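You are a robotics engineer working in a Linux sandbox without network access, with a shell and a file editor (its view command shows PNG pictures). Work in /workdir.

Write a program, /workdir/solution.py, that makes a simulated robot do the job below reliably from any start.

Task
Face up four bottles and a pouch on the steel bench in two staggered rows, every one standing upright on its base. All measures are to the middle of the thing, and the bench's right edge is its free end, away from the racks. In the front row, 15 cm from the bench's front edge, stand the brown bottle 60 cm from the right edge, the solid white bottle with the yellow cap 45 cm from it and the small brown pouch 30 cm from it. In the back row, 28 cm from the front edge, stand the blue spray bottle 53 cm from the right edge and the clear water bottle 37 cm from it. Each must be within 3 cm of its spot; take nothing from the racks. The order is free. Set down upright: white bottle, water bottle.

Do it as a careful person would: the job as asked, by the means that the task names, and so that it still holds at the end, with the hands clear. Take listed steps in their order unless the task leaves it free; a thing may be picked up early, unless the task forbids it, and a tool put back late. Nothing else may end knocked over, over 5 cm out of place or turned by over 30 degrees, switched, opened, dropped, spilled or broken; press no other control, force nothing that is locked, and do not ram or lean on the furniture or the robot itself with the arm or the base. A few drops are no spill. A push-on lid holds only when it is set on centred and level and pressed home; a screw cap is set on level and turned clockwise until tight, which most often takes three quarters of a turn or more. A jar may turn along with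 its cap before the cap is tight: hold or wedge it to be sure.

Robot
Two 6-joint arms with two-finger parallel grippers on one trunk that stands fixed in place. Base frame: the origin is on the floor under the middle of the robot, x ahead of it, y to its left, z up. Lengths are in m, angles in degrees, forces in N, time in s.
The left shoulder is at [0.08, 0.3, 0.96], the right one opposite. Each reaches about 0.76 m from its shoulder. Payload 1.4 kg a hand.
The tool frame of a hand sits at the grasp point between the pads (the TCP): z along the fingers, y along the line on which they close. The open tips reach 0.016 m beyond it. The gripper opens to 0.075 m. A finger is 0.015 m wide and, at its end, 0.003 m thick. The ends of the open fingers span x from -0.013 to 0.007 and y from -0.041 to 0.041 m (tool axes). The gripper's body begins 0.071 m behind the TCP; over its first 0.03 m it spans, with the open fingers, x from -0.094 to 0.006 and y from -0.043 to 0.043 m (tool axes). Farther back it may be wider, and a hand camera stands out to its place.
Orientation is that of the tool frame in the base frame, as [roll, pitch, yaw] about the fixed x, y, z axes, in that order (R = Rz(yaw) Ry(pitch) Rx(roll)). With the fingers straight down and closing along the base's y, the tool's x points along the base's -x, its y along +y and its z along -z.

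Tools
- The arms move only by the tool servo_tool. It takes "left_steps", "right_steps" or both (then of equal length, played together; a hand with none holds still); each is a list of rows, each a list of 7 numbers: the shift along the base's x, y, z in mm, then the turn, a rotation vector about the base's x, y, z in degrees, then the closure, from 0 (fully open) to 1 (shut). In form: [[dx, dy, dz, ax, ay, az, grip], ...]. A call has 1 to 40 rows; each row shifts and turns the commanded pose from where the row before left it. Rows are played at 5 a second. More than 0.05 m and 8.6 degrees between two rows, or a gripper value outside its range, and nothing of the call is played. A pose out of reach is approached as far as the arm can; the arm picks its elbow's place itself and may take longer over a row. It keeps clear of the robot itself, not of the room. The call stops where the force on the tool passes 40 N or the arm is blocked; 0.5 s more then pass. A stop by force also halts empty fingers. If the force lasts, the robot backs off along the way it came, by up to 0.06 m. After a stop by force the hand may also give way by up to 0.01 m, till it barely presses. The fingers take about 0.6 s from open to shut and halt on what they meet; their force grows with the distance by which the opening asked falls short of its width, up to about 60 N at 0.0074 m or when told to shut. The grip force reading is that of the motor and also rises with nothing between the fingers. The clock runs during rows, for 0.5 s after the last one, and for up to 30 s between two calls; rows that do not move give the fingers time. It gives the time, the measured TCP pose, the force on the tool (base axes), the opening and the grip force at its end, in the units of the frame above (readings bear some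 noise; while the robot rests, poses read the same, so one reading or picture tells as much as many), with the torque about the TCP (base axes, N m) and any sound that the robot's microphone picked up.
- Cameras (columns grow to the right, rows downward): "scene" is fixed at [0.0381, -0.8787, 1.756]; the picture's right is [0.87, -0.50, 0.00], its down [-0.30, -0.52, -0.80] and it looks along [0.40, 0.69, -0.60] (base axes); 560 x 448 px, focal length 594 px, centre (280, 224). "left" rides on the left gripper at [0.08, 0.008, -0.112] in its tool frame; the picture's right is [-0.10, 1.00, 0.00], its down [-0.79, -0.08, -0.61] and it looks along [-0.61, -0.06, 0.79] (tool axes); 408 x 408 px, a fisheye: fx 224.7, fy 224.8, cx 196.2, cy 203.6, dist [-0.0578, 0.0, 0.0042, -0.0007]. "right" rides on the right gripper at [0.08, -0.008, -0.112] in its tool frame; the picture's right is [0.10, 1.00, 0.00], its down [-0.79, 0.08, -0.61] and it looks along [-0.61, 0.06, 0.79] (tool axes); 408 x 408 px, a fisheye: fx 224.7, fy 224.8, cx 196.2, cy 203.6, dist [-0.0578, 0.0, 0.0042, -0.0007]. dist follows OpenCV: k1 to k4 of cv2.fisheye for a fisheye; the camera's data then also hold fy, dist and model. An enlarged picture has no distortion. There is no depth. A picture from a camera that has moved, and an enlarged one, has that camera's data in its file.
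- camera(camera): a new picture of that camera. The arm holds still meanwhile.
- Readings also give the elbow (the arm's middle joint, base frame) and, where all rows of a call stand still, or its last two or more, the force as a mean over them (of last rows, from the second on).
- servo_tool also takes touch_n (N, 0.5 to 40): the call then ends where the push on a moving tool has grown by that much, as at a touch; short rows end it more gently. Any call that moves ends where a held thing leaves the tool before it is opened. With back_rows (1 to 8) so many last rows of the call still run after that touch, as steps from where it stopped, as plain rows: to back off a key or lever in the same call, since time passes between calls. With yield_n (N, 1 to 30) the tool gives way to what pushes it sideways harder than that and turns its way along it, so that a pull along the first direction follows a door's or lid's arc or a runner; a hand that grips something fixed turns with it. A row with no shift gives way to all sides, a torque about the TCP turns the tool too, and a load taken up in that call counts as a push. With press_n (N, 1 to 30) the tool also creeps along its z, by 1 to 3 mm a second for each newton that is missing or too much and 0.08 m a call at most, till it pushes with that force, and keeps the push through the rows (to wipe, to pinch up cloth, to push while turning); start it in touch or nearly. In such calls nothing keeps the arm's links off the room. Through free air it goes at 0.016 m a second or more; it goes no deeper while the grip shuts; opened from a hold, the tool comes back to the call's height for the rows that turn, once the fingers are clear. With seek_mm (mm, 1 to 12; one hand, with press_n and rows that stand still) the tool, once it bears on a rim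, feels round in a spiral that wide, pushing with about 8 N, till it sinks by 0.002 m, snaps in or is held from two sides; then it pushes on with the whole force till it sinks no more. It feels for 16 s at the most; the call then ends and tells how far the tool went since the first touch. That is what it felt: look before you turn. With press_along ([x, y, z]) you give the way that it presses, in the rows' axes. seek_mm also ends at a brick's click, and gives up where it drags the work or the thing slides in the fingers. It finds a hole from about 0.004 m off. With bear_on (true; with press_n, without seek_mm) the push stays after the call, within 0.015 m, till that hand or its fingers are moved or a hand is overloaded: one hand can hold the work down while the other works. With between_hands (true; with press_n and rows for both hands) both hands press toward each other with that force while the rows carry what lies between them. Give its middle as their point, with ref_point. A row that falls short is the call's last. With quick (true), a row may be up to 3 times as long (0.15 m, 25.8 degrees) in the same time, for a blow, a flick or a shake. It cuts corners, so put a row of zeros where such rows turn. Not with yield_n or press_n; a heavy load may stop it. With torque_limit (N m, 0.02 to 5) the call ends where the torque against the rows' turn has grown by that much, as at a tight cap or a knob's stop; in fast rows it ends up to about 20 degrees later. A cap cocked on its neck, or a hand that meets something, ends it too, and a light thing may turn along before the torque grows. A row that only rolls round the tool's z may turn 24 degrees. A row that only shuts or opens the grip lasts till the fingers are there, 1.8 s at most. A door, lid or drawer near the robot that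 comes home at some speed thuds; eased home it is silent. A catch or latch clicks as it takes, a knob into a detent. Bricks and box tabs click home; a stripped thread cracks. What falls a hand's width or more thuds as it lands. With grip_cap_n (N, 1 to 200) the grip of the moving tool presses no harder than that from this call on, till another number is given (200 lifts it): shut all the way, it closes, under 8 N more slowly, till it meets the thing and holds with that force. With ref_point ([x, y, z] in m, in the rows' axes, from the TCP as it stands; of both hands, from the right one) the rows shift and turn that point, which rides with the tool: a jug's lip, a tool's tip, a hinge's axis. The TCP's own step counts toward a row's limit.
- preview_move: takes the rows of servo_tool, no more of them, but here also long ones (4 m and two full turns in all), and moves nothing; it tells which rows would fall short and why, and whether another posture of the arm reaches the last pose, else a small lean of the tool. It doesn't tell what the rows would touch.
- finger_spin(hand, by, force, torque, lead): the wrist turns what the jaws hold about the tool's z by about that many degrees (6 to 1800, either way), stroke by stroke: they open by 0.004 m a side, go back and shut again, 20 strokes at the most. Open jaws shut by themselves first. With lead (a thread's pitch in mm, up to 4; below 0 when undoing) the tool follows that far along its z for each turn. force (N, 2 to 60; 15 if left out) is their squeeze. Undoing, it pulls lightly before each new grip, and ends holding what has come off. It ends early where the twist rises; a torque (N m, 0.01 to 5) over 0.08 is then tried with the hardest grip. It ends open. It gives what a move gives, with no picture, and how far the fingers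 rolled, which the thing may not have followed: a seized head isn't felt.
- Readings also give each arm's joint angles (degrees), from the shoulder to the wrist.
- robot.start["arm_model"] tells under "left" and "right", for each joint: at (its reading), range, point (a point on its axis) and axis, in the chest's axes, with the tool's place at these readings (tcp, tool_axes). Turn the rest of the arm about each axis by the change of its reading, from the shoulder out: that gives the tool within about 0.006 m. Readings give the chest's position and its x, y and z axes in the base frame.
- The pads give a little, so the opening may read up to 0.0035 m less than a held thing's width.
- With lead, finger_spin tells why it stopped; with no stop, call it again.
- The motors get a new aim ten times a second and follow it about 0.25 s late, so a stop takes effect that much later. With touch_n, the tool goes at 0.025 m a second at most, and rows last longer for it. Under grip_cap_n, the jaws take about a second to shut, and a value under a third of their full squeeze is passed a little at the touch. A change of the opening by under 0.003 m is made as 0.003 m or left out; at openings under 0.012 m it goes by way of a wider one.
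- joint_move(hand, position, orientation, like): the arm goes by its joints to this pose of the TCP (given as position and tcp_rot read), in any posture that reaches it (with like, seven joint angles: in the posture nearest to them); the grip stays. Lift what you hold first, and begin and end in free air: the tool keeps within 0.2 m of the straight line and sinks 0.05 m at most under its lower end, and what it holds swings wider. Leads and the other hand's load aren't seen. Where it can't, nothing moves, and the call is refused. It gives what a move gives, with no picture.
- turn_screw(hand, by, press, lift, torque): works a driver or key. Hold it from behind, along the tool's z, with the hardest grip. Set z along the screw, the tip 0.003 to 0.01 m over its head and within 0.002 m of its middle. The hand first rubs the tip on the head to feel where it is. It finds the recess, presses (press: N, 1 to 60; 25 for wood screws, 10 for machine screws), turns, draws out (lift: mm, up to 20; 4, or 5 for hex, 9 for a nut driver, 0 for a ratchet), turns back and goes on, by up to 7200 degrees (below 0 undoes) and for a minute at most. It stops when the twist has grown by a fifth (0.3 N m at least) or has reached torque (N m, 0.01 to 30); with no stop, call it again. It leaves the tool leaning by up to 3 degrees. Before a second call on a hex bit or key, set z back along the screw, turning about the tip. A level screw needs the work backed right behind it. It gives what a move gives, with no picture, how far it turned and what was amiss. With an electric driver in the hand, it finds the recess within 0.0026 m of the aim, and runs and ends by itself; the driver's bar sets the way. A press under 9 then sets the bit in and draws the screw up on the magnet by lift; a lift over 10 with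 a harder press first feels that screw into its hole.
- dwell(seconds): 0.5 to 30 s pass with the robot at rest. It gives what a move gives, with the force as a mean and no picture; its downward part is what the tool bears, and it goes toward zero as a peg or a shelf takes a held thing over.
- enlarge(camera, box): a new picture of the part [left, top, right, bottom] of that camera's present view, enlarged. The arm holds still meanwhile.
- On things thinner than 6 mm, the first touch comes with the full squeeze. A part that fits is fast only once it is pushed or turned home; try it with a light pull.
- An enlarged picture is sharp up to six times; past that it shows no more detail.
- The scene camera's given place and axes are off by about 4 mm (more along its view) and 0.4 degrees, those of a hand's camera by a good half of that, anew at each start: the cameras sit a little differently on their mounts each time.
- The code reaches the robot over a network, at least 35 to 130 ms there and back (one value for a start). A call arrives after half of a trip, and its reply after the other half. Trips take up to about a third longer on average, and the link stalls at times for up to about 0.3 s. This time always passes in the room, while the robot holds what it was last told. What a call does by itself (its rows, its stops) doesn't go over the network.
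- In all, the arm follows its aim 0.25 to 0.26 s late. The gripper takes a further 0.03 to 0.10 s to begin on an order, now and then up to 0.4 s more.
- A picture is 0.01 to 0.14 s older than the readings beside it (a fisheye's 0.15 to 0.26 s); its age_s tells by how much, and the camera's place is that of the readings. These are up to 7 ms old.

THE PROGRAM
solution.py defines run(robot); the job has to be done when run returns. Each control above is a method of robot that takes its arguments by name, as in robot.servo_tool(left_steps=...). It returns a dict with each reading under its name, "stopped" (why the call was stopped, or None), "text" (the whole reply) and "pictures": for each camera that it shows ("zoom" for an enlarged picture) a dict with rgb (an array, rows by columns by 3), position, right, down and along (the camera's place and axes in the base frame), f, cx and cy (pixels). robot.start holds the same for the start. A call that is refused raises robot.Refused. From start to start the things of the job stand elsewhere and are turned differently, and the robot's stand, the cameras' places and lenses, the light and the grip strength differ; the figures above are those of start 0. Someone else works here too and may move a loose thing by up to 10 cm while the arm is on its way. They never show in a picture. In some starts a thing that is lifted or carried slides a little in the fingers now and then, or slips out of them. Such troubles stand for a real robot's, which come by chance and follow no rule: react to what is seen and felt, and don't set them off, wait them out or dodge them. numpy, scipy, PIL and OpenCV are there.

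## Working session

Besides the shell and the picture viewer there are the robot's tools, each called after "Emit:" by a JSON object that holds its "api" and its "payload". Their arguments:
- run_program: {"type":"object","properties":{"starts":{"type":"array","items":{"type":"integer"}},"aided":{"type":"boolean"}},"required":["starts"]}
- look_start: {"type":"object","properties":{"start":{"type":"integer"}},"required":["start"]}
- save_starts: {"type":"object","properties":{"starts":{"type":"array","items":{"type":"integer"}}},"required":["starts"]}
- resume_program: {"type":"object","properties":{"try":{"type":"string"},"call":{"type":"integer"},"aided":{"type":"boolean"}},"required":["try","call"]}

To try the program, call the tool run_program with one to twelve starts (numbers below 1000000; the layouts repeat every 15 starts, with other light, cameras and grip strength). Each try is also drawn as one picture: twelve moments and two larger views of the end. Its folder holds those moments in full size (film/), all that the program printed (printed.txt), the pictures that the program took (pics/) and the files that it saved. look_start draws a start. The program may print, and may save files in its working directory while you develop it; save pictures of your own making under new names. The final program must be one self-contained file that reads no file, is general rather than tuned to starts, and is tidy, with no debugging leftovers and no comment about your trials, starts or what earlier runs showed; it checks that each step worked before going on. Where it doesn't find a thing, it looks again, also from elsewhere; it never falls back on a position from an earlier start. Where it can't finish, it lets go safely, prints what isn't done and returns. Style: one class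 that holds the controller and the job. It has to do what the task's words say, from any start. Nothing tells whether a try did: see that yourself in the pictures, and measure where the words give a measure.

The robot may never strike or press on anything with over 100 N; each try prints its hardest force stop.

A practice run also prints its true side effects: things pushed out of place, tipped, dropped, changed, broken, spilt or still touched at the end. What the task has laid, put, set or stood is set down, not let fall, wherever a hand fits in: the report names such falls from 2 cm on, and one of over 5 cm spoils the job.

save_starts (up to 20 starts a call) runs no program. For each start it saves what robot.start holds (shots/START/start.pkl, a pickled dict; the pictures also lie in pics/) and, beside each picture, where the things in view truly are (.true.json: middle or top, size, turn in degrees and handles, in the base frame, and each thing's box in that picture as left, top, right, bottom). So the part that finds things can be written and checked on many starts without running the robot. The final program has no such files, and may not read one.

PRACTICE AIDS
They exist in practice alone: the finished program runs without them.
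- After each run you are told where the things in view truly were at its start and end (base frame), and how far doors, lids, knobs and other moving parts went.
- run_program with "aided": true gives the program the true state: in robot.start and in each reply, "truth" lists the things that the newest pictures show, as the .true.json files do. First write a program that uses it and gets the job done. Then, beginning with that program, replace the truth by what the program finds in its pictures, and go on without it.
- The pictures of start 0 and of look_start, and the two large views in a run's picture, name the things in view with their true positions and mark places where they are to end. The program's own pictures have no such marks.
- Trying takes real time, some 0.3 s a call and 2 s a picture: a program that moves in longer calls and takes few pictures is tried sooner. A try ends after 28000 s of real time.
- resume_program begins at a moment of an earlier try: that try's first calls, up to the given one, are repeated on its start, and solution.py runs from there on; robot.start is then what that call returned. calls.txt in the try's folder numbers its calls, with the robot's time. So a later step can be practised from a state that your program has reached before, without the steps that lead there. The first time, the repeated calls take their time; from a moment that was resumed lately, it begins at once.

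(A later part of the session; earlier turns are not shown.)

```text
truly, at the end (base frame, m): pine disinfectant bottle middle [0.655, 0.089, 0.992], turned -90.0 degrees; bench front strip top [0.44, 0.265, 0.9], turned -90.0 degrees; fabric whitener bottle middle [0.655, -0.051, 0.998], turned -90.0 degrees; glass cleaner spray bottle middle [0.615, 0.225, 1.02], turned 0.0 degrees; stock bench top [0.828, 0.265, 0.9], turned -90.0 degrees; water bottle middle [0.625, -0.221, 1.006], turned 67.0 degrees; small wool wash pouch middle [0.469, -0.224, 1.007], turned 0.0 degrees; yellow cap middle [0.655, -0.051, 1.089], turned -90.0 degrees; lid middle [0.625, -0.221, 1.11], turned 67.0 degrees; cream cap middle [0.655, 0.089, 1.079], turned -90.0 degrees; spray trigger middle [0.582, 0.225, 1.1], turned to -0.0 degrees (shut 0.0, open 20.0); printer power switch middle [0.809, -0.225, 0.975], turned to 8.0 degrees (shut 8.0, open -8.0); kitchen scale tare button middle [0.871, -0.074, 0.919], slid to -0.0 (shut 0.0, open 0.002); ticket printer middle [0.872, -0.26, 0.937], turned -90.0 degrees; printer lid middle [0.905, -0.26, 0.979], turned to -0.0 degrees (shut 0.0, open 100.0); ticket paper roll middle [0.91, -0.26, 0.937], turned 0.0 degrees
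truly, parts that move: spray trigger turns from 0 (shut) to 20 (open) degrees: -0 at the start, -0 to -0 on the way, -0 at the end; green print key slides from 0 (shut) to 4 (open) mm: -0 at the start, -0 to -0 on the way, -0 at the end; printer lid turns from 0 (shut) to 100 (open) degrees: -0 at the start, -0 to -0 on the way, -0 at the end; kitchen scale tare button slides from 0 (shut) to 2 (open) mm: -0 at the start, -0 to -0 on the way, -0 at the end; printer power switch turns from 8 (shut) to -8 (open) degrees: 8 at the start, 8 to 8 on the way, 8 at the end
 108.2, 7.3] None []
right t 4.4 to [ 0.33  -0.224  1.1  ] err [-3.9 -0.5 -5.3] [-0.5883  0.7934  0.4848] F [-0.6, -1.9, -4.1] gap 0.0751 0.0 q [25.8, -31.8, 0.0, 114.8, 45.8, 110.6, 15.0] None []
left t 5.8 to [0.515 0.225 1.125] err [-4.1  2.1 -1.8] [-0.1761  0.5992  0.031 ] F [-3.9, 0.8, -2.2] gap 0.0751 0.1 q [13.2, -4.5, 0.0, 102.3, 13.4, 102.2, 4.9] None []
right t 5.8 to [ 0.369 -0.224  1.1  ] err [-4.5 -1.3 -4.9] [-0.2905  0.6995 -0.2078] F [-1.3, -0.4, -2.6] gap 0.0751 0.0 q [21.2, -24.8, 0.0, 111.6, 40.8, 107.4, 12.6] None []
pic left 1.1 real 9
pic right 0.9 real 10
left t 8.3 to [0.5    0.1097 1.12  ] err [-0.9     3.9945  5.8   ] [-0.6496 -0.2563  0.4591] F [-3.2, 0.2, 0.3] gap 0.0751 0.1 q [26.8, -4.2, 0.0, 109.2, -3.2, 101.9, 3.0] None []
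right t 8.3 to [ 0.36   -0.3496  1.16  ] err [-2.4    -0.7425 -3.6   ] [-0.046   0.3505 -0.6298] F [0.2, 6.0, -5.0] gap 0.0751 0.1 q [-37.3, -13.6, 0.0, 95.3, 63.4, 22.5, -52.8] None []
left t 10.3 to [0.5874 0.1071 1.085 ] err [-4.6852  1.1827 -1.1   ] [-0.229   0.5724  0.3387] F [-4.9, 1.3, -1.4] gap 0.0751 0.0 q [22.1, 13.8, 0.0, 98.4, -9.6, 97.1, 2.0] None []
right t 10.3 to [ 0.5714 -0.266   1.115 ] err [-4.9769 -0.1049 -0.1   ] [-0.0255  0.37    0.5652] F [-5.3, 0.1, -2.6] gap 0.0751 0.0 q [-8.6, 14.2, 0.0, 83.7, 19.0, 44.1, -19.7] None []
pic left 1.1 real 15
pic right 1.4 real 16
left t 12.1 to [0.626  0.0968 1.085 ] err [-2.9222 -0.4646  3.8   ] [-0.7101 -0.3447  0.2628] F [-5.7, 1.7, -2.3] gap 0.0751 0.1 q [21.6, 22.6, 0.0, 86.6, -7.7, 96.6, 2.0] None []
right t 12.1 to [ 0.5101 -0.3174  1.25  ] err [-1.4933 -0.1819 -0.3   ] [-0.0473 -0.0397 -0.1902] F [-4.3, 3.7, -5.8] gap 0.0751 0.1 q [-18.1, 19.4, 0.0, 41.2, 60.8, 36.3, -26.3] None []
pic left 0.9 real 18
left t 14.0 to [0.4618 0.1408 1.15  ] err [ 1.4852  1.9362 -5.2   ] [ 0.4325  0.6074 -0.0578] F [-0.3, 1.5, -3.8] gap 0.0751 0.0 q [24.1, -5.8, 0.0, 94.3, 27.4, 98.2, 3.7] None []
right t 14.0 to [ 0.5067 -0.1109  1.25  ] err [-5.1506 -0.3629 -1.8   ] [-0.3229  0.299   0.4245] F [1.9, 0.3, 2.8] gap 0.0751 0.0 q [23.5, 5.5, 0.0, 66.8, 33.2, 91.1, 0.1] None []
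left t 16.0 to [0.25 0.3  1.1 ] err [ 1.9 -2.2  4.1] [ 0.1068 -0.9001  0.0686] F [1.5, -0.1, 4.4] gap 0.0751 0.1 q [1.8, -53.0, 0.0, 120.2, 54.9, 91.7, 0.9] None []
right t 16.0 to [ 0.5901 -0.0772  1.095 ] err [-3.4971  0.7225  5.4   ] [ 0.1811 -0.3583  0.0971] F [1.9, 2.0, 2.7] gap 0.0751 0.0 q [23.3, 15.8, 0.0, 94.8, -11.0, 91.2, 0.2] None []
pic right 1.6 real 23
pic scene 0.7 real 24

start 9: the program ran to its end; ended at 17 s after 19 calls; force stops 0; side effects: whitener is still touched; picture: runs/007_start9/film.png
truly, at the start (base frame, m): pine disinfectant bottle middle [0.705, -0.046, 0.992], turned -90.0 degrees; bench front strip top [0.49, 0.165, 0.9], turned -90.0 degrees; fabric whitener bottle middle [0.705, -0.186, 0.998], turned -90.0 degrees; glass cleaner spray bottle middle [0.664, 0.134, 1.02], turned 0.0 degrees; stock bench top [0.879, 0.165, 0.9], turned -90.0 degrees; water bottle middle [0.665, -0.349, 1.006], turned 107.0 degrees; small wool wash pouch middle [0.508, -0.35, 1.007], turned 0.0 degrees; top bench drawer middle [0.54, 0.557, 0.744], slid to 0.0 (shut 0.0, open 0.4); right cupboard door middle [0.397, -0.281, 0.499], turned to 0.0 degrees (shut 0.0, open 100.0); microfibre cloth middle [0.492, 0.663, 0.903], its own corners [[0.381, 0.778, 0.903], [0.376, 0.56, 0.904], [0.596, 0.553, 0.903], [0.601, 0.771, 0.904]], 100% lying open; spray trigger middle [0.631, 0.134, 1.1], turned to -0.0 degrees (shut 0.0, open 20.0); lid middle [0.665, -0.349, 1.11], turned 107.0 degrees; left cupboard door middle [0.397, 0.111, 0.499], turned to 0.0 degrees (shut 0.0, open 100.0)
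truly, at the end (base frame, m): pine disinfectant bottle middle [0.705, -0.046, 0.992], turned -90.0 degrees; bench front strip top [0.49, 0.165, 0.9], turned -90.0 degrees; fabric whitener bottle middle [0.715, -0.184, 1.001], turned -89.0 degrees; glass cleaner spray bottle middle [0.664, 0.134, 1.02], turned 0.0 degrees; stock bench top [0.879, 0.165, 0.9], turned -90.0 degrees; water bottle middle [0.665, -0.349, 1.006], turned 107.0 degrees; small wool wash pouch middle [0.505, -0.349, 1.007]; yellow cap middle [0.724, -0.182, 1.091], turned -89.0 degrees; cream cap middle [0.705, -0.046, 1.079], turned -90.0 degrees; lid middle [0.665, -0.349, 1.11], turned 107.0 degrees; printer power switch middle [0.859, -0.325, 0.975], turned to 8.0 degrees (shut 8.0, open -8.0); kitchen scale tare button middle [0.921, -0.209, 0.919], slid to -0.0 (shut 0.0, open 0.002); green print key middle [0.859, -0.39, 0.974], slid to -0.0 (shut 0.0, open 0.004); ticket printer middle [0.922, -0.36, 0.937], turned -90.0 degrees; spray trigger middle [0.631, 0.134, 1.1], turned to -0.0 degrees (shut 0.0, open 20.0); printer lid middle [0.955, -0.36, 0.979], turned to -0.0 degrees (shut 0.0, open 100.0)
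truly, parts that move: top bench drawer slides from 0 (shut) to 400 (open) mm: 0 at the start, 0 to 0 on the way, 0 at the end; right cupboard door turns from 0 (shut) to 100 (open) degrees: 0 at the start, 0 to 0 on the way, 0 at the end; spray trigger turns from 0 (shut) to 20 (open) degrees: -0 at the start, -0 to -0 on the way, -0 at the end; left cupboard door turns from 0 (shut) to 100 (open) degrees: 0 at the start, 0 to 0 on the way, 0 at the end; green print key slides from 0 (shut) to 4 (open) mm: -0 at the start, -0 to -0 on the way, -0 at the end; printer power switch turns from 8 (shut) to -8 (open) degrees: 8 at the start, 8 to 8 on the way, 8 at the end; printer lid turns from 0 (shut) to 100 (open) degrees: -0 at the start, -0 to -0 on the way, -0 at the end; kitchen scale tare button slides from 0 (shut) to 2 (open) mm: -0 at the start, -0 to -0 on the way, -0 at the end
   1.2945  8.8   ] [-0.6539 -0.4585  0.154 ] F [2.3, -2.0, 2.8] gap 0.0751 0.0 q [44.5, 13.3, 0.0, 89.4, 0.3, 118.9, 6.9] None []
right t 9.1 to [ 0.36   -0.4776  1.16  ] err [  4.7     20.1575 -10.7   ] [-1.4558  2.7782 -6.1787] F [0.1, 3.1, -4.4] gap 0.0751 0.1 q [-51.2, 7.8, 0.0, 72.4, 87.7, 21.6, -76.4] None []
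left t 11.1 to [ 0.6374 -0.0279  1.085 ] err [-2.3852 -0.7173  7.5   ] [-0.6042 -0.7778  0.3404] F [-7.8, 4.0, -2.6] gap 0.0751 0.1 q [34.2, 40.2, 0.0, 58.8, 2.8, 109.1, 4.3] None []
right t 11.1 to [ 0.6114 -0.394   1.115 ] err [ 3.5231 20.0951 -5.5   ] [-1.1611  2.0038 -6.0433] F [-7.1, 3.0, -3.4] gap 0.0751 0.0 q [-19.2, 31.3, 0.0, 58.4, 32.2, 41.2, -24.7] None []
pic left 2.1 real 17
pic right 1.6 real 19
left t 12.5 to [ 0.676  -0.0382  1.085 ] err [-12.7222   1.6354   7.2   ] [-0.6042 -0.7778  0.3404] F [-11.2, 6.5, -3.7] gap 0.0751 0.1 q [33.2, 50.3, 0.0, 41.3, 10.2, 108.1, 4.1] None []
right t 12.5 to [ 0.5501 -0.4454  1.25  ] err [ 30.4067  42.8181 -63.1   ] [-1.2395  2.0695 -6.5378] F [-2.5, 1.7, -1.4] gap 0.0751 0.1 q [-24.1, 42.6, 0.0, 17.5, 64.8, 37.7, -28.6] None []
pic left 1.1 real 23
left t 14.3 to [0.5118 0.0058 1.15  ] err [-6.3148  3.0362 -1.4   ] [ 0.2714 -0.2825 -0.1744] F [5.6, -4.0, 4.2] gap 0.0751 0.0 q [39.0, 18.5, 0.0, 66.5, 31.8, 111.6, 10.2] None []
right t 14.3 to [ 0.5567 -0.2459  1.25  ] err [ 31.9494  43.1371 -72.4   ] [-0.0569  3.3358 -6.0345] F [4.9, -0.7, 2.3] gap 0.0751 0.1 q [8.2, 14.0, 0.0, 71.7, 22.6, 82.3, -1.5] None []
left t 16.9 to [0.25 0.3  1.1 ] err [-7.6  3.9  3.6] [ 0.2138 -0.5011 -0.2636] F [0.2, 0.2, 2.2] gap 0.0751 0.1 q [-3.5, -54.4, 0.0, 119.9, 57.1, 87.0, -2.2] None []
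right t 16.9 to [ 0.6401 -0.2122  1.095 ] err [ 36.4029  35.2225 -40.1   ] [ 1.327 -0.877 -6.785] F [-2.5, -1.6, 2.2] gap 0.0751 0.0 q [9.8, 30.0, 0.0, 86.1, -17.2, 84.5, 0.1] None []
MOVED 16.9 {'name': 'fabric whitener bottle', 'centre': [0.715, -0.184, 1.001], 'size': [0.068, 0.068, 0.197], 'yaw': -89.0, 'tilt': 6, 'foot_top_z': [0.899, 1.103]} {'name': 'fabric whitener bottle', 'centre': [0.705, -0.186, 0.998], 'size': [0.068, 0.068, 0.197], 'yaw': -90.0, 'tilt': 0, 'foot_top_z': [0.9, 1.097]}
MOVED 16.9 {'name': 'yellow cap', 'centre': [0.724, -0.182, 1.091], 'size': [0.03, 0.03, 0.022], 'yaw': -89.0, 'tilt': 6, 'foot_top_z': [1.079, 1.104]} {'name': 'yellow cap', 'centre': [0.705, -0.186, 1.089], 'size': [0.03, 0.03, 0.022], 'yaw': -90.0, 'tilt': 0, 'foot_top_z': [1.078, 1.1]}
pic right 1.0 real 30
pic scene 0.7 real 30

start 10: the program ran to its end; ended at 18 s after 19 calls; force stops 0; side effects: none; picture: runs/007_start10/film.png
truly, at the start (base frame, m): pine disinfectant bottle middle [0.705, 0.039, 0.992], turned -90.0 degrees; bench front strip top [0.49, 0.215, 0.9], turned -90.0 degrees; fabric whitener bottle middle [0.705, -0.101, 0.998], turned -90.0 degrees; glass cleaner spray bottle middle [0.67, 0.169, 1.02], turned 0.0 degrees; stock bench top [0.879, 0.215, 0.9], turned -90.0 degrees; water bottle middle [0.668, -0.284, 1.006], turned -1.0 degrees; small wool wash pouch middle [0.52, -0.277, 1.007], turned 0.0 degrees; right cupboard door middle [0.397, -0.231, 0.499], turned to 0.0 degrees (shut 0.0, open 100.0); top bench drawer middle [0.54, 0.607, 0.744], slid to 0.0 (shut 0.0, open 0.4); spray trigger middle [0.637, 0.169, 1.1], turned to -0.0 degrees (shut 0.0, open 20.0); left cupboard door middle [0.397,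 0.161, 0.499], turned to 0.0 degrees (shut 0.0, open 100.0); lid middle [0.668, -0.284, 1.11], turned -1.0 degrees
truly, at the end (base frame, m): pine disinfectant bottle middle [0.705, 0.039, 0.992], turned -90.0 degrees; bench front strip top [0.49, 0.215, 0.9], turned -90.0 degrees; fabric whitener bottle middle [0.705, -0.101, 0.998], turned -90.0 degrees; glass cleaner spray bottle middle [0.67, 0.169, 1.02], turned 0.0 degrees; stock bench top [0.879, 0.215, 0.9], turned -90.0 degrees; water bottle middle [0.668, -0.284, 1.006], turned -1.0 degrees; small wool wash pouch middle [0.52, -0.277, 1.007], turned 0.0 degrees; yellow cap middle [0.705, -0.101, 1.089], turned -90.0 degrees; cream cap middle [0.705, 0.039, 1.079], turned -90.0 degrees; lid middle [0.668, -0.284, 1.11], turned -1.0 degrees; printer power switch middle [0.859, -0.275, 0.975], turned to 8.0 degrees (shut 8.0, open -8.0); spray trigger middle [0.637, 0.169, 1.1], turned to -0.0 degrees (shut 0.0, open 20.0); kitchen scale tare button middle [0.921, -0.124, 0.919], slid to -0.0 (shut 0.0, open 0.002); green print key middle [0.859, -0.34, 0.974], slid to -0.0 (shut 0.0, open 0.004); ticket printer middle [0.922, -0.31, 0.937], turned -90.0 degrees; printer lid middle [0.955, -0.31, 0.979], turned to -0.0 degrees (shut 0.0, open 100.0)
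truly, parts that move: right cupboard door turns from 0 (shut) to 100 (open) degrees: 0 at the start, 0 to 0 on the way, 0 at the end; top bench drawer slides from 0 (shut) to 400 (open) mm: 0 at the start, 0 to 0 on the way, 0 at the end; spray trigger turns from 0 (shut) to 20 (open) degrees: -0 at the start, -0 to -0 on the way, -0 at the end; left cupboard door turns from 0 (shut) to 100 (open) degrees: 0 at the start, 0 to 0 on the way, 0 at the end; green print key slides from 0 (shut) to 4 (open) mm: -0 at the start, -0 to -0 on the way, -0 at the end; printer power switch turns from 8 (shut) to -8 (open) degrees: 8 at the start, 8 to 8 on the way, 8 at the end; printer lid turns from 0 (shut) to 100 (open) degrees: -0 at the start, -0 to -0 on the way, -0 at the end; kitchen scale tare button slides from 0 (shut) to 2 (open) mm: -0 at the start, -0 to -0 on the way, -0 at the end
] None []
right t 5.7 to [ 0.33  -0.277  1.1  ] err [-3.  -0.6 -4.4] [-0.1182  0.6996  0.2369] F [-1.3, -1.7, -2.7] gap 0.0749 0.1 q [8.0, -35.6, 0.0, 116.7, 44.8, 96.4, 4.5] None []
left t 7.3 to [0.57  0.169 1.125] err [-4.   0.2  2.8] [-0.136  -0.1007  0.224 ] F [-5.3, 0.8, -3.4] gap 0.0749 0.0 q [19.8, 10.5, 0.0, 85.8, 14.8, 108.7, 7.2] None []
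right t 7.3 to [ 0.42  -0.277  1.1  ] err [-4.1  0.5 -5.3] [ 0.0009  0.5    -0.2   ] F [-2.6, -0.2, -3.1] gap 0.0749 0.1 q [5.6, -17.3, 0.0, 107.8, 35.2, 94.6, 3.3] None []
pic left 0.9 real 10
pic right 0.8 real 11
left t 9.4 to [0.5    0.0597 1.12  ] err [ 0.9     0.1945 -3.2   ] [0.1635 0.7843 0.1047] F [3.1, -0.9, 2.2] gap 0.0749 0.1 q [34.4, 2.6, 0.0, 103.3, -2.3, 109.0, 4.5] None []
right t 9.4 to [ 0.36   -0.4126  1.16  ] err [ 1.4     1.5575 -2.5   ] [-0.4943  0.4997 -1.0898] F [-0.8, 5.2, -4.8] gap 0.0749 0.0 q [-46.6, 1.7, 0.0, 78.5, 86.5, 19.3, -76.0] None []
left t 11.6 to [0.6374 0.0571 1.085 ] err [-2.3852 -0.9173  4.9   ] [-0.2837 -0.4428  0.0168] F [-1.3, 0.2, -0.2] gap 0.0749 0.1 q [25.6, 28.9, 0.0, 77.1, -4.3, 100.3, 2.3] None []
right t 11.6 to [ 0.6144 -0.329   1.115 ] err [-2.5769  1.6951  0.9   ] [-0.254  -0.0832 -0.5606] F [-4.8, 1.9, -1.7] gap 0.0749 0.0 q [-15.1, 28.2, 0.0, 63.5, 27.7, 39.4, -23.8] None []
pic left 0.8 real 14
pic right 1.2 real 15
left t 13.1 to [0.676  0.0468 1.085 ] err [-11.7222   2.0354   5.    ] [-0.4468 -0.6084  0.0288] F [-9.9, 4.1, -2.8] gap 0.0749 0.1 q [24.9, 36.5, 0.0, 65.5, -0.5, 99.7, 2.2] None []
right t 13.1 to [ 0.5531 -0.3804  1.25  ] err [ 17.9067  20.1181 -37.6   ] [-0.4009 -0.3394 -1.1168] F [-4.7, 2.3, -2.1] gap 0.0749 0.0 q [-20.7, 39.6, 0.0, 17.9, 65.0, 35.1, -28.1] None []
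pic left 0.8 real 17
left t 14.8 to [0.5118 0.0908 1.15  ] err [-4.8148  2.0362  0.1   ] [-0.1049 -0.386  -0.4   ] F [7.5, -3.0, 4.7] gap 0.0749 0.0 q [28.3, 7.2, 0.0, 80.8, 27.3, 101.8, 5.5] None []
right t 14.8 to [ 0.5567 -0.1609  1.25  ] err [ 15.2494  18.5371 -44.6   ] [-0.5487  0.6399 -0.4641] F [-6.8, -2.8, -6.6] gap 0.0749 0.0 q [15.5, 14.1, 0.0, 67.0, 24.7, 84.3, -1.9] None []
left t 17.3 to [0.25 0.3  1.1 ] err [-7.4  5.4  6. ] [ 0.054  -0.7     0.0842] F [1.0, -1.8, 1.8] gap 0.0749 0.1 q [-4.5, -54.2, 0.0, 119.4, 57.2, 86.3, -2.4] None []
right t 17.3 to [ 0.6401 -0.1272  1.095 ] err [ 17.2029  16.6225 -34.7   ] [-0.1466 -0.2765 -0.6792] F [0.8, -0.6, 1.5] gap 0.0749 0.1 q [16.4, 29.4, 0.0, 84.8, -14.4, 85.2, -1.1] None []
pic right 1.3 real 22
pic scene 0.6 real 22

start 11: the program ran to its end; ended at 16 s after 19 calls; force stops 0; side effects: none; picture: runs/007_start11/film.png
truly, at the start (base frame, m): pine disinfectant bottle middle [0.687, 0.02, 0.992], turned -90.0 degrees; bench front strip top [0.49, 0.215, 0.9], turned -90.0 degrees; fabric whitener bottle middle [0.687, -0.12, 0.998], turned -90.0 degrees; glass cleaner spray bottle middle [0.655, 0.199, 1.02], turned 0.0 degrees; stock bench top [0.879, 0.215, 0.9], turned -90.0 degrees; water bottle middle [0.68, -0.267, 1.006], turned 57.0 degrees; small wool wash pouch middle [0.553, -0.272, 1.007], turned 0.0 degrees; spray trigger middle [0.622, 0.199, 1.1], turned to -0.0 degrees (shut 0.0, open 20.0); right cupboard door middle [0.397, -0.231, 0.499], turned to 0.0 degrees (shut 0.0, open 100.0); top bench drawer middle [0.54, 0.607, 0.744], slid to 0.0 (shut 0.0, open 0.4); left cupboard door middle [0.397, 0.161, 0.499], turned to 0.0 degrees (shut 0.0, open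 100.0); lid middle [0.68, -0.267, 1.11], turned 57.0 degrees
truly, at the end (base frame, m): pine disinfectant bottle middle [0.687, 0.02, 0.992], turned -90.0 degrees; bench front strip top [0.49, 0.215, 0.9], turned -90.0 degrees; fabric whitener bottle middle [0.687, -0.12, 0.998], turned -90.0 degrees; glass cleaner spray bottle middle [0.655, 0.199, 1.02], turned 0.0 degrees; stock bench top [0.879, 0.215, 0.9], turned -90.0 degrees; water bottle middle [0.68, -0.267, 1.006], turned 57.0 degrees; small wool wash pouch middle [0.549, -0.271, 1.007]; yellow cap middle [0.687, -0.12, 1.089], turned -90.0 degrees; lid middle [0.68, -0.267, 1.11], turned 57.0 degrees; cream cap middle [0.687, 0.02, 1.079], turned -90.0 degrees; printer power switch middle [0.859, -0.275, 0.975], turned to 8.0 degrees (shut 8.0, open -8.0); kitchen scale tare button middle [0.903, -0.143, 0.919], slid to -0.0 (shut 0.0, open 0.002); green print key middle [0.859, -0.34, 0.974], slid to -0.0 (shut 0.0, open 0.004); ticket printer middle [0.922, -0.31, 0.937], turned -90.0 degrees; spray trigger middle [0.622, 0.199, 1.1], turned to -0.0 degrees (shut 0.0, open 20.0); printer lid middle [0.955, -0.31, 0.979], turned to -0.0 degrees (shut 0.0, open 100.0)
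truly, parts that move: spray trigger turns from 0 (shut) to 20 (open) degrees: -0 at the start, -0 to -0 on the way, -0 at the end; right cupboard door turns from 0 (shut) to 100 (open) degrees: 0 at the start, 0 to 0 on the way, 0 at the end; top bench drawer slides from 0 (shut) to 400 (open) mm: 0 at the start, 0 to 0 on the way, 0 at the end; left cupboard door turns from 0 (shut) to 100 (open) degrees: 0 at the start, 0 to 0 on the way, 0 at the end; printer power switch turns from 8 (shut) to -8 (open) degrees: 8 at the start, 8 to 8 on the way, 8 at the end; green print key slides from 0 (shut) to 4 (open) mm: -0 at the start, -0 to -0 on the way, -0 at the end; printer lid turns from 0 (shut) to 100 (open) degrees: -0 at the start, -0 to -0 on the way, -0 at the end; kitchen scale tare button slides from 0 (shut) to 2 (open) mm: -0 at the start, -0 to -0 on the way, -0 at the end
, 114.5, 9.8] None []
right t 5.0 to [ 0.33  -0.272  1.1  ] err [-3.1  0.3 -4.5] [-0.1765  0.5991  0.3552] F [-1.9, -2.3, -4.1] gap 0.075 0.0 q [10.0, -35.5, 0.0, 116.8, 44.7, 97.9, 5.5] None []
left t 6.6 to [0.555 0.199 1.125] err [-3.5  2.4 -4.7] [-0.2123  0.6989  0.0374] F [-6.9, -0.4, -3.4] gap 0.075 0.1 q [15.6, 5.4, 0.0, 92.8, 13.2, 104.5, 5.8] None []
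right t 6.6 to [ 0.453 -0.272  1.1  ] err [-4.1 -0.9 -1.8] [ 0.0002  0.2    -0.1   ] F [-3.1, 0.3, -3.0] gap 0.075 0.1 q [5.6, -10.4, 0.0, 102.0, 33.7, 94.6, 3.3] None []
pic left 0.8 real 9
pic right 0.9 real 10
left t 8.5 to [0.5    0.0407 1.12  ] err [-0.8     2.6945  3.    ] [-0.2994  0.1786  0.1352] F [1.5, -2.2, 2.5] gap 0.075 0.0 q [36.6, 4.0, 0.0, 101.1, -2.1, 111.2, 5.1] None []
right t 8.5 to [ 0.36   -0.3956  1.16  ] err [-2.3     0.0575 -2.5   ] [-0.281   0.2863 -0.095 ] F [-1.3, 4.2, -4.9] gap 0.075 0.1 q [-45.1, -1.2, 0.0, 81.7, 84.8, 19.1, -74.6] None []
left t 10.7 to [0.6194 0.0381 1.085 ] err [-3.9852 -0.8173  0.3   ] [-0.1939  0.2563  0.0267] F [-5.3, 2.1, -1.8] gap 0.075 0.1 q [28.7, 27.1, 0.0, 80.2, -4.8, 103.3, 3.2] None []
right t 10.7 to [ 0.6264 -0.312   1.115 ] err [-1.7769 -0.2049  0.7   ] [-0.1085 -0.7574  0.2904] F [-10.1, 2.2, -4.8] gap 0.075 0.0 q [-13.1, 30.3, 0.0, 61.2, 26.3, 40.2, -22.5] None []
pic left 1.4 real 15
pic right 1.1 real 16
left t 12.1 to [0.658  0.0278 1.085 ] err [-11.1222  -0.0646   4.1   ] [-0.6358 -0.4611 -0.1481] F [-4.1, 1.2, -0.2] gap 0.075 0.1 q [27.9, 34.8, 0.0, 68.2, -1.3, 102.4, 3.1] None []
right t 12.1 to [ 0.5651 -0.3634  1.25  ] err [ 22.4067  19.4181 -48.8   ] [ 0.1036  0.2152 -0.2344] F [-4.4, 1.7, -3.3] gap 0.075 0.0 q [-18.1, 40.9, 0.0, 19.2, 61.5, 36.3, -26.2] None []
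pic left 1.0 real 20
left t 13.7 to [0.4938 0.0718 1.15  ] err [-4.9148  2.3362 -2.3   ] [ 0.0818 -0.6451 -0.3549] F [6.2, -2.1, 3.6] gap 0.075 0.0 q [32.5, 5.5, 0.0, 83.2, 26.7, 105.6, 7.0] None []
right t 13.7 to [ 0.5387 -0.1799  1.25  ] err [ 25.5494  20.0371 -47.    ] [-0.2101  0.2383  0.0139] F [5.4, 0.2, 5.7] gap 0.075 0.0 q [13.0, 10.7, 0.0, 72.2, 22.6, 81.4, -2.5] None []
left t 16.0 to [0.25 0.3  1.1 ] err [-5.   2.3  5.1] [ 0.1092 -1.0998  0.3688] F [0.0, -3.8, 2.5] gap 0.075 0.0 q [-0.9, -54.3, 0.0, 120.1, 56.1, 89.7, -0.3] None []
right t 16.0 to [ 0.6221 -0.1462  1.095 ] err [ 20.5029  14.6225 -38.9   ] [ 0.026  -0.7491  0.3226] F [0.0, 0.2, 1.1] gap 0.075 0.1 q [14.0, 25.2, 0.0, 92.3, -18.2, 81.9, -1.6] None []
pic right 1.0 real 24
pic scene 0.6 real 25

start 12: the program ran to its end; ended at 17 s after 19 calls; force stops 0; side effects: whitener is still touched; picture: runs/007_start12/film.png
truly, at the start (base frame, m): pine disinfectant bottle middle [0.705, -0.016, 0.992], turned -90.0 degrees; bench front strip top [0.49, 0.165, 0.9], turned -90.0 degrees; fabric whitener bottle middle [0.705, -0.156, 0.998], turned -90.0 degrees; glass cleaner spray bottle middle [0.665, 0.111, 1.02], turned 0.0 degrees; stock bench top [0.879, 0.165, 0.9], turned -90.0 degrees; water bottle middle [0.671, -0.334, 1.006], turned 179.0 degrees; small wool wash pouch middle [0.525, -0.316, 1.007], turned 0.0 degrees; top bench drawer middle [0.54, 0.557, 0.744], slid to 0.0 (shut 0.0, open 0.4); right cupboard door middle [0.397, -0.281, 0.499], turned to 0.0 degrees (shut 0.0, open 100.0); microfibre cloth middle [0.492, 0.663, 0.903], its own corners [[0.381, 0.778, 0.903], [0.376, 0.56, 0.904], [0.596, 0.553, 0.903], [0.601, 0.771, 0.904]],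 100% lying open; lid middle [0.671, -0.334, 1.11], turned 179.0 degrees; spray trigger middle [0.632, 0.111, 1.1], turned to -0.0 degrees (shut 0.0, open 20.0); left cupboard door middle [0.397, 0.111, 0.499], turned to 0.0 degrees (shut 0.0, open 100.0)
truly, at the end (base frame, m): pine disinfectant bottle middle [0.705, -0.016, 0.992], turned -90.0 degrees; fabric whitener bottle middle [0.71, -0.154, 1.0], turned -89.0 degrees; glass cleaner spray bottle middle [0.665, 0.111, 1.02], turned 0.0 degrees; stock bench top [0.879, 0.165, 0.9], turned -90.0 degrees; water bottle middle [0.671, -0.334, 1.006], turned 179.0 degrees; small wool wash pouch middle [0.521, -0.315, 1.007]; yellow cap middle [0.715, -0.152, 1.091], turned -89.0 degrees; cream cap middle [0.705, -0.016, 1.079], turned -90.0 degrees; lid middle [0.671, -0.334, 1.11], turned 179.0 degrees; spray trigger middle [0.632, 0.111, 1.1], turned to -0.0 degrees (shut 0.0, open 20.0); printer power switch middle [0.859, -0.325, 0.975], turned to 8.0 degrees (shut 8.0, open -8.0); kitchen scale tare button middle [0.921, -0.179, 0.919], slid to -0.0 (shut 0.0, open 0.002); green print key middle [0.859, -0.39, 0.974], slid to -0.0 (shut 0.0, open 0.004); ticket printer middle [0.922, -0.36, 0.937], turned -90.0 degrees; printer lid middle [0.955, -0.36, 0.979], turned to -0.0 degrees (shut 0.0, open 100.0); kitchen scale middle [1.005, -0.121, 0.909], turned -88.0 degrees
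truly, parts that move: top bench drawer slides from 0 (shut) to 400 (open) mm: 0 at the start, 0 to 0 on the way, 0 at the end; right cupboard door turns from 0 (shut) to 100 (open) degrees: 0 at the start, 0 to 0 on the way, 0 at the end; spray trigger turns from 0 (shut) to 20 (open) degrees: -0 at the start, -0 to -0 on the way, -0 at the end; left cupboard door turns from 0 (shut) to 100 (open) degrees: 0 at the start, 0 to 0 on the way, 0 at the end; green print key slides from 0 (shut) to 4 (open) mm: -0 at the start, -0 to -0 on the way, -0 at the end; printer power switch turns from 8 (shut) to -8 (open) degrees: 8 at the start, 8 to 8 on the way, 8 at the end; printer lid turns from 0 (shut) to 100 (open) degrees: -0 at the start, -0 to -0 on the way, -0 at the end; kitchen scale tare button slides from 0 (shut) to 2 (open) mm: -0 at the start, -0 to -0 on the way, -0 at the end
  ] err [ 2.     -0.7055 -5.4   ] [0.189  0.881  0.1047] F [5.8, -4.4, 3.2] gap 0.075 0.1 q [41.1, 10.3, 0.0, 94.9, -0.9, 115.5, 6.3] None []
right t 9.1 to [ 0.36   -0.4626  1.16  ] err [ 8.     16.6575 -9.    ] [-0.6633  1.7522 -4.8856] F [0.3, 5.9, -4.0] gap 0.075 0.1 q [-49.8, 6.4, 0.0, 74.4, 85.9, 20.4, -75.3] None []
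left t 11.3 to [0.6374 0.0021 1.085 ] err [-3.9852 -2.2173  5.3   ] [-0.5158 -0.387   0.1419] F [-6.4, 3.2, -2.3] gap 0.075 0.1 q [31.5, 35.5, 0.0, 66.7, -0.2, 106.2, 3.8] None []
right t 11.3 to [ 0.6174 -0.379   1.115 ] err [ 3.8231 16.7951 -6.7   ] [-0.3154  2.0057 -4.2555] F [-6.8, 1.9, -3.2] gap 0.075 0.1 q [-18.1, 32.9, 0.0, 56.4, 32.4, 40.3, -24.1] None []
pic left 1.2 real 18
pic right 1.2 real 19
left t 12.8 to [ 0.676  -0.0082  1.085 ] err [-12.4222   1.2354   6.5   ] [-0.5579 -0.4795  0.0436] F [-13.3, 7.7, -5.0] gap 0.075 0.0 q [30.4, 44.4, 0.0, 51.7, 5.8, 105.1, 3.5] None []
right t 12.8 to [ 0.5561 -0.4304  1.25  ] err [ 35.5067  40.8181 -70.6   ] [-0.5894  2.0529 -4.7244] F [2.9, -0.9, 1.7] gap 0.075 0.1 q [-22.5, 43.7, 0.0, 18.1, 62.5, 37.1, -27.8] None []
pic left 1.2 real 21
left t 14.6 to [0.5118 0.0358 1.15  ] err [-3.9148  1.5362 -1.3   ] [ 0.0301 -0.5264 -0.1367] F [-1.7, 0.4, -1.6] gap 0.075 0.1 q [35.5, 14.2, 0.0, 72.5, 29.3, 108.5, 8.6] None []
right t 14.6 to [ 0.5567 -0.2159  1.25  ] err [ 35.8494  40.1371 -78.5   ] [-0.4759  3.1159 -3.8812] F [-1.8, -0.7, -3.7] gap 0.075 0.1 q [11.2, 15.8, 0.0, 70.9, 21.6, 83.2, -1.6] None []
left t 17.2 to [0.25 0.3  1.1 ] err [-6.4  1.   4.6] [ 0.1073 -1.1     0.1688] F [0.9, -2.9, 2.2] gap 0.075 0.0 q [-0.5, -54.6, 0.0, 120.1, 56.4, 89.7, -0.3] None []
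right t 17.2 to [ 0.6401 -0.1822  1.095 ] err [ 36.6029  35.8225 -44.8   ] [ 0.7508 -0.9103 -4.835 ] F [2.1, 0.6, 2.9] gap 0.075 0.1 q [12.9, 31.7, 0.0, 84.4, -17.2, 85.7, -0.3] None []
MOVED 17.2 {'name': 'fabric whitener bottle', 'centre': [0.71, -0.154, 1.0], 'size': [0.068, 0.068, 0.197], 'yaw': -89.0, 'tilt': 3, 'foot_top_z': [0.899, 1.101]} {'name': 'fabric whitener bottle', 'centre': [0.705, -0.156, 0.998], 'size': [0.068, 0.068, 0.197], 'yaw': -90.0, 'tilt': 0, 'foot_top_z': [0.9, 1.097]}
MOVED 17.2 {'name': 'yellow cap', 'centre': [0.715, -0.152, 1.091], 'size': [0.03, 0.03, 0.022], 'yaw': -89.0, 'tilt': 3, 'foot_top_z': [1.079, 1.103]} {'name': 'yellow cap', 'centre': [0.705, -0.156, 1.089], 'size': [0.03, 0.03, 0.022], 'yaw': -90.0, 'tilt': 0, 'foot_top_z': [1.078, 1.1]}
pic right 1.3 real 32
pic scene 0.6 real 33

start 13: the program ran to its end; ended at 17 s after 19 calls; force stops 0; side effects: none; picture: runs/007_start13/film.png
truly, at the start (base frame, m): pine disinfectant bottle middle [0.705, 0.106, 0.992], turned -90.0 degrees; bench front strip top [0.49, 0.315, 0.9], turned -90.0 degrees; fabric whitener bottle middle [0.705, -0.034, 0.998], turned -90.0 degrees; glass cleaner spray bottle middle [0.665, 0.266, 1.02], turned 0.0 degrees; stock bench top [0.879, 0.315, 0.9], turned -90.0 degrees; water bottle middle [0.662, -0.191, 1.006], turned -28.0 degrees; small wool wash pouch middle [0.507, -0.203, 1.007], turned 0.0 degrees; spray trigger middle [0.632, 0.266, 1.1], turned to -0.0 degrees (shut 0.0, open 20.0); left cupboard door middle [0.397, 0.261, 0.499], turned to 0.0 degrees (shut 0.0, open 100.0); right cupboard door middle [0.397, -0.131, 0.499], turned to 0.0 degrees (shut 0.0, open 100.0); lid middle [0.662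, -0.191, 1.11], turned -29.0 degrees
truly, at the end (base frame, m): pine disinfectant bottle middle [0.705, 0.106, 0.992], turned -90.0 degrees; fabric whitener bottle middle [0.705, -0.034, 0.998], turned -90.0 degrees; glass cleaner spray bottle middle [0.665, 0.266, 1.02], turned 0.0 degrees; stock bench top [0.879, 0.315, 0.9], turned -90.0 degrees; water bottle middle [0.662, -0.191, 1.006], turned -28.0 degrees; small wool wash pouch middle [0.507, -0.203, 1.007], turned 0.0 degrees; yellow cap middle [0.705, -0.034, 1.089], turned -90.0 degrees; lid middle [0.662, -0.191, 1.11], turned -29.0 degrees; cream cap middle [0.705, 0.106, 1.079], turned -90.0 degrees; printer power switch middle [0.859, -0.175, 0.975], turned to 8.0 degrees (shut 8.0, open -8.0); green print key middle [0.859, -0.24, 0.974], slid to -0.0 (shut 0.0, open 0.004); kitchen scale tare button middle [0.921, -0.057, 0.919], slid to -0.0 (shut 0.0, open 0.002); ticket printer middle [0.922, -0.21, 0.937], turned -90.0 degrees; spray trigger middle [0.632, 0.266, 1.1], turned to -0.0 degrees (shut 0.0, open 20.0); printer lid middle [0.955, -0.21, 0.979], turned to -0.0 degrees (shut 0.0, open 100.0); kitchen scale middle [1.005, 0.001, 0.909], turned -88.0 degrees
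truly, parts that move: spray trigger turns from 0 (shut) to 20 (open) degrees: -0 at the start, -0 to -0 on the way, -0 at the end; left cupboard door turns from 0 (shut) to 100 (open) degrees: 0 at the start, 0 to 0 on the way, 0 at the end; right cupboard door turns from 0 (shut) to 100 (open) degrees: 0 at the start, 0 to 0 on the way, 0 at the end; green print key slides from 0 (shut) to 4 (open) mm: -0 at the start, -0 to -0 on the way, -0 at the end; printer power switch turns from 8 (shut) to -8 (open) degrees: 8 at the start, 8 to 8 on the way, 8 at the end; printer lid turns from 0 (shut) to 100 (open) degrees: -0 at the start, -0 to -0 on the way, -0 at the end; kitchen scale tare button slides from 0 (shut) to 2 (open) mm: -0 at the start, -0 to -0 on the way, -0 at the end
.0, 121.0, 21.4, 99.5, 3.6] None []
right t 5.3 to [ 0.33  -0.203  1.1  ] err [-3.1 -1.1 -6.3] [-0.2327  0.3988  0.2731] F [-0.9, -3.7, -3.2] gap 0.075 0.0 q [31.4, -29.8, 0.0, 114.1, 45.4, 115.1, 19.1] None []
left t 6.9 to [0.565 0.266 1.125] err [-3.6 -2.7 -0.7] [0.0339 0.3001 0.2939] F [-5.1, -0.1, -2.2] gap 0.075 0.1 q [5.9, 4.9, 0.0, 93.0, 12.6, 95.8, 2.1] None []
right t 6.9 to [ 0.407 -0.203  1.1  ] err [-5.2  0.9 -3.9] [ 0.0002  0.2    -0.1   ] F [-3.3, -0.2, -2.1] gap 0.075 0.1 q [23.1, -16.0, 0.0, 106.2, 37.3, 108.8, 13.9] None []
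pic left 0.9 real 9
pic right 0.6 real 10
left t 9.1 to [0.5    0.1267 1.12  ] err [ 1.1    -0.9055 -4.9   ] [0.0316 0.7151 0.1162] F [-0.3, 0.7, -1.1] gap 0.075 0.0 q [24.7, -4.6, 0.0, 111.1, -3.7, 99.5, 2.3] None []
right t 9.1 to [ 0.36   -0.3196  1.16  ] err [-1.8     1.8575 -2.8   ] [-0.4908  0.2391  0.0352] F [-1.0, 2.4, -3.4] gap 0.075 0.1 q [-30.3, -19.6, 0.0, 101.2, 53.1, 26.8, -41.7] None []
left t 11.1 to [0.6374 0.1241 1.085 ] err [-3.1852 -2.2173  0.6   ] [-0.1328  0.2407  0.22  ] F [-6.3, 0.2, -0.4] gap 0.075 0.0 q [18.1, 23.4, 0.0, 85.6, -6.8, 93.2, 0.9] None []
right t 11.1 to [ 0.6084 -0.236   1.115 ] err [ 0.7231 -1.2049  4.9   ] [-0.0983 -1.4264  0.1571] F [-5.3, -0.1, -3.6] gap 0.075 0.0 q [-4.0, 22.2, 0.0, 73.6, 17.2, 48.6, -16.7] None []
pic left 1.0 real 14
pic right 0.9 real 15
left t 12.8 to [0.676  0.1138 1.085 ] err [-1.3222 -1.6646  4.1   ] [-0.4416 -0.5074  0.2311] F [-11.8, 1.9, -4.2] gap 0.075 0.1 q [17.7, 33.0, 0.0, 71.1, -2.7, 92.7, 0.9] None []
right t 12.8 to [ 0.5471 -0.2874  1.25  ] err [-0.3933  1.4181  8.7   ] [-0.1928 -1.7919  0.0055] F [-6.9, 1.9, -6.2] gap 0.075 0.1 q [-11.9, 29.2, 0.0, 25.5, 61.1, 41.5, -21.3] None []
pic left 0.8 real 16
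left t 14.6 to [0.5118 0.1578 1.15  ] err [ 4.1852 -0.1638  4.2   ] [-0.0499 -0.5045 -0.1184] F [3.2, 0.5, 2.6] gap 0.075 0.0 q [18.2, 3.3, 0.0, 84.3, 26.9, 92.9, 1.2] None []
right t 14.6 to [ 0.5567 -0.0939  1.25  ] err [-4.0506 -5.4629 15.    ] [ 0.4553 -1.4345  0.1153] F [-2.6, -1.8, -0.8] gap 0.075 0.1 q [22.2, 20.0, 0.0, 45.7, 37.8, 90.1, -0.1] None []
left t 16.9 to [0.25 0.3  1.1 ] err [ 3.  -1.   1.5] [-0.1065 -0.6003  0.1317] F [1.8, -2.1, 1.8] gap 0.075 0.1 q [0.6, -52.8, 0.0, 120.6, 54.6, 90.6, 0.5] None []
right t 16.9 to [ 0.6401 -0.0602  1.095 ] err [ 0.0029 -2.4775  9.5   ] [-0.0197 -0.2242 -0.0911] F [-2.9, -1.1, 1.6] gap 0.075 0.1 q [22.4, 28.3, 0.0, 76.3, -4.8, 90.4, 0.0] None []
pic right 1.3 real 21
pic scene 0.7 real 21
```

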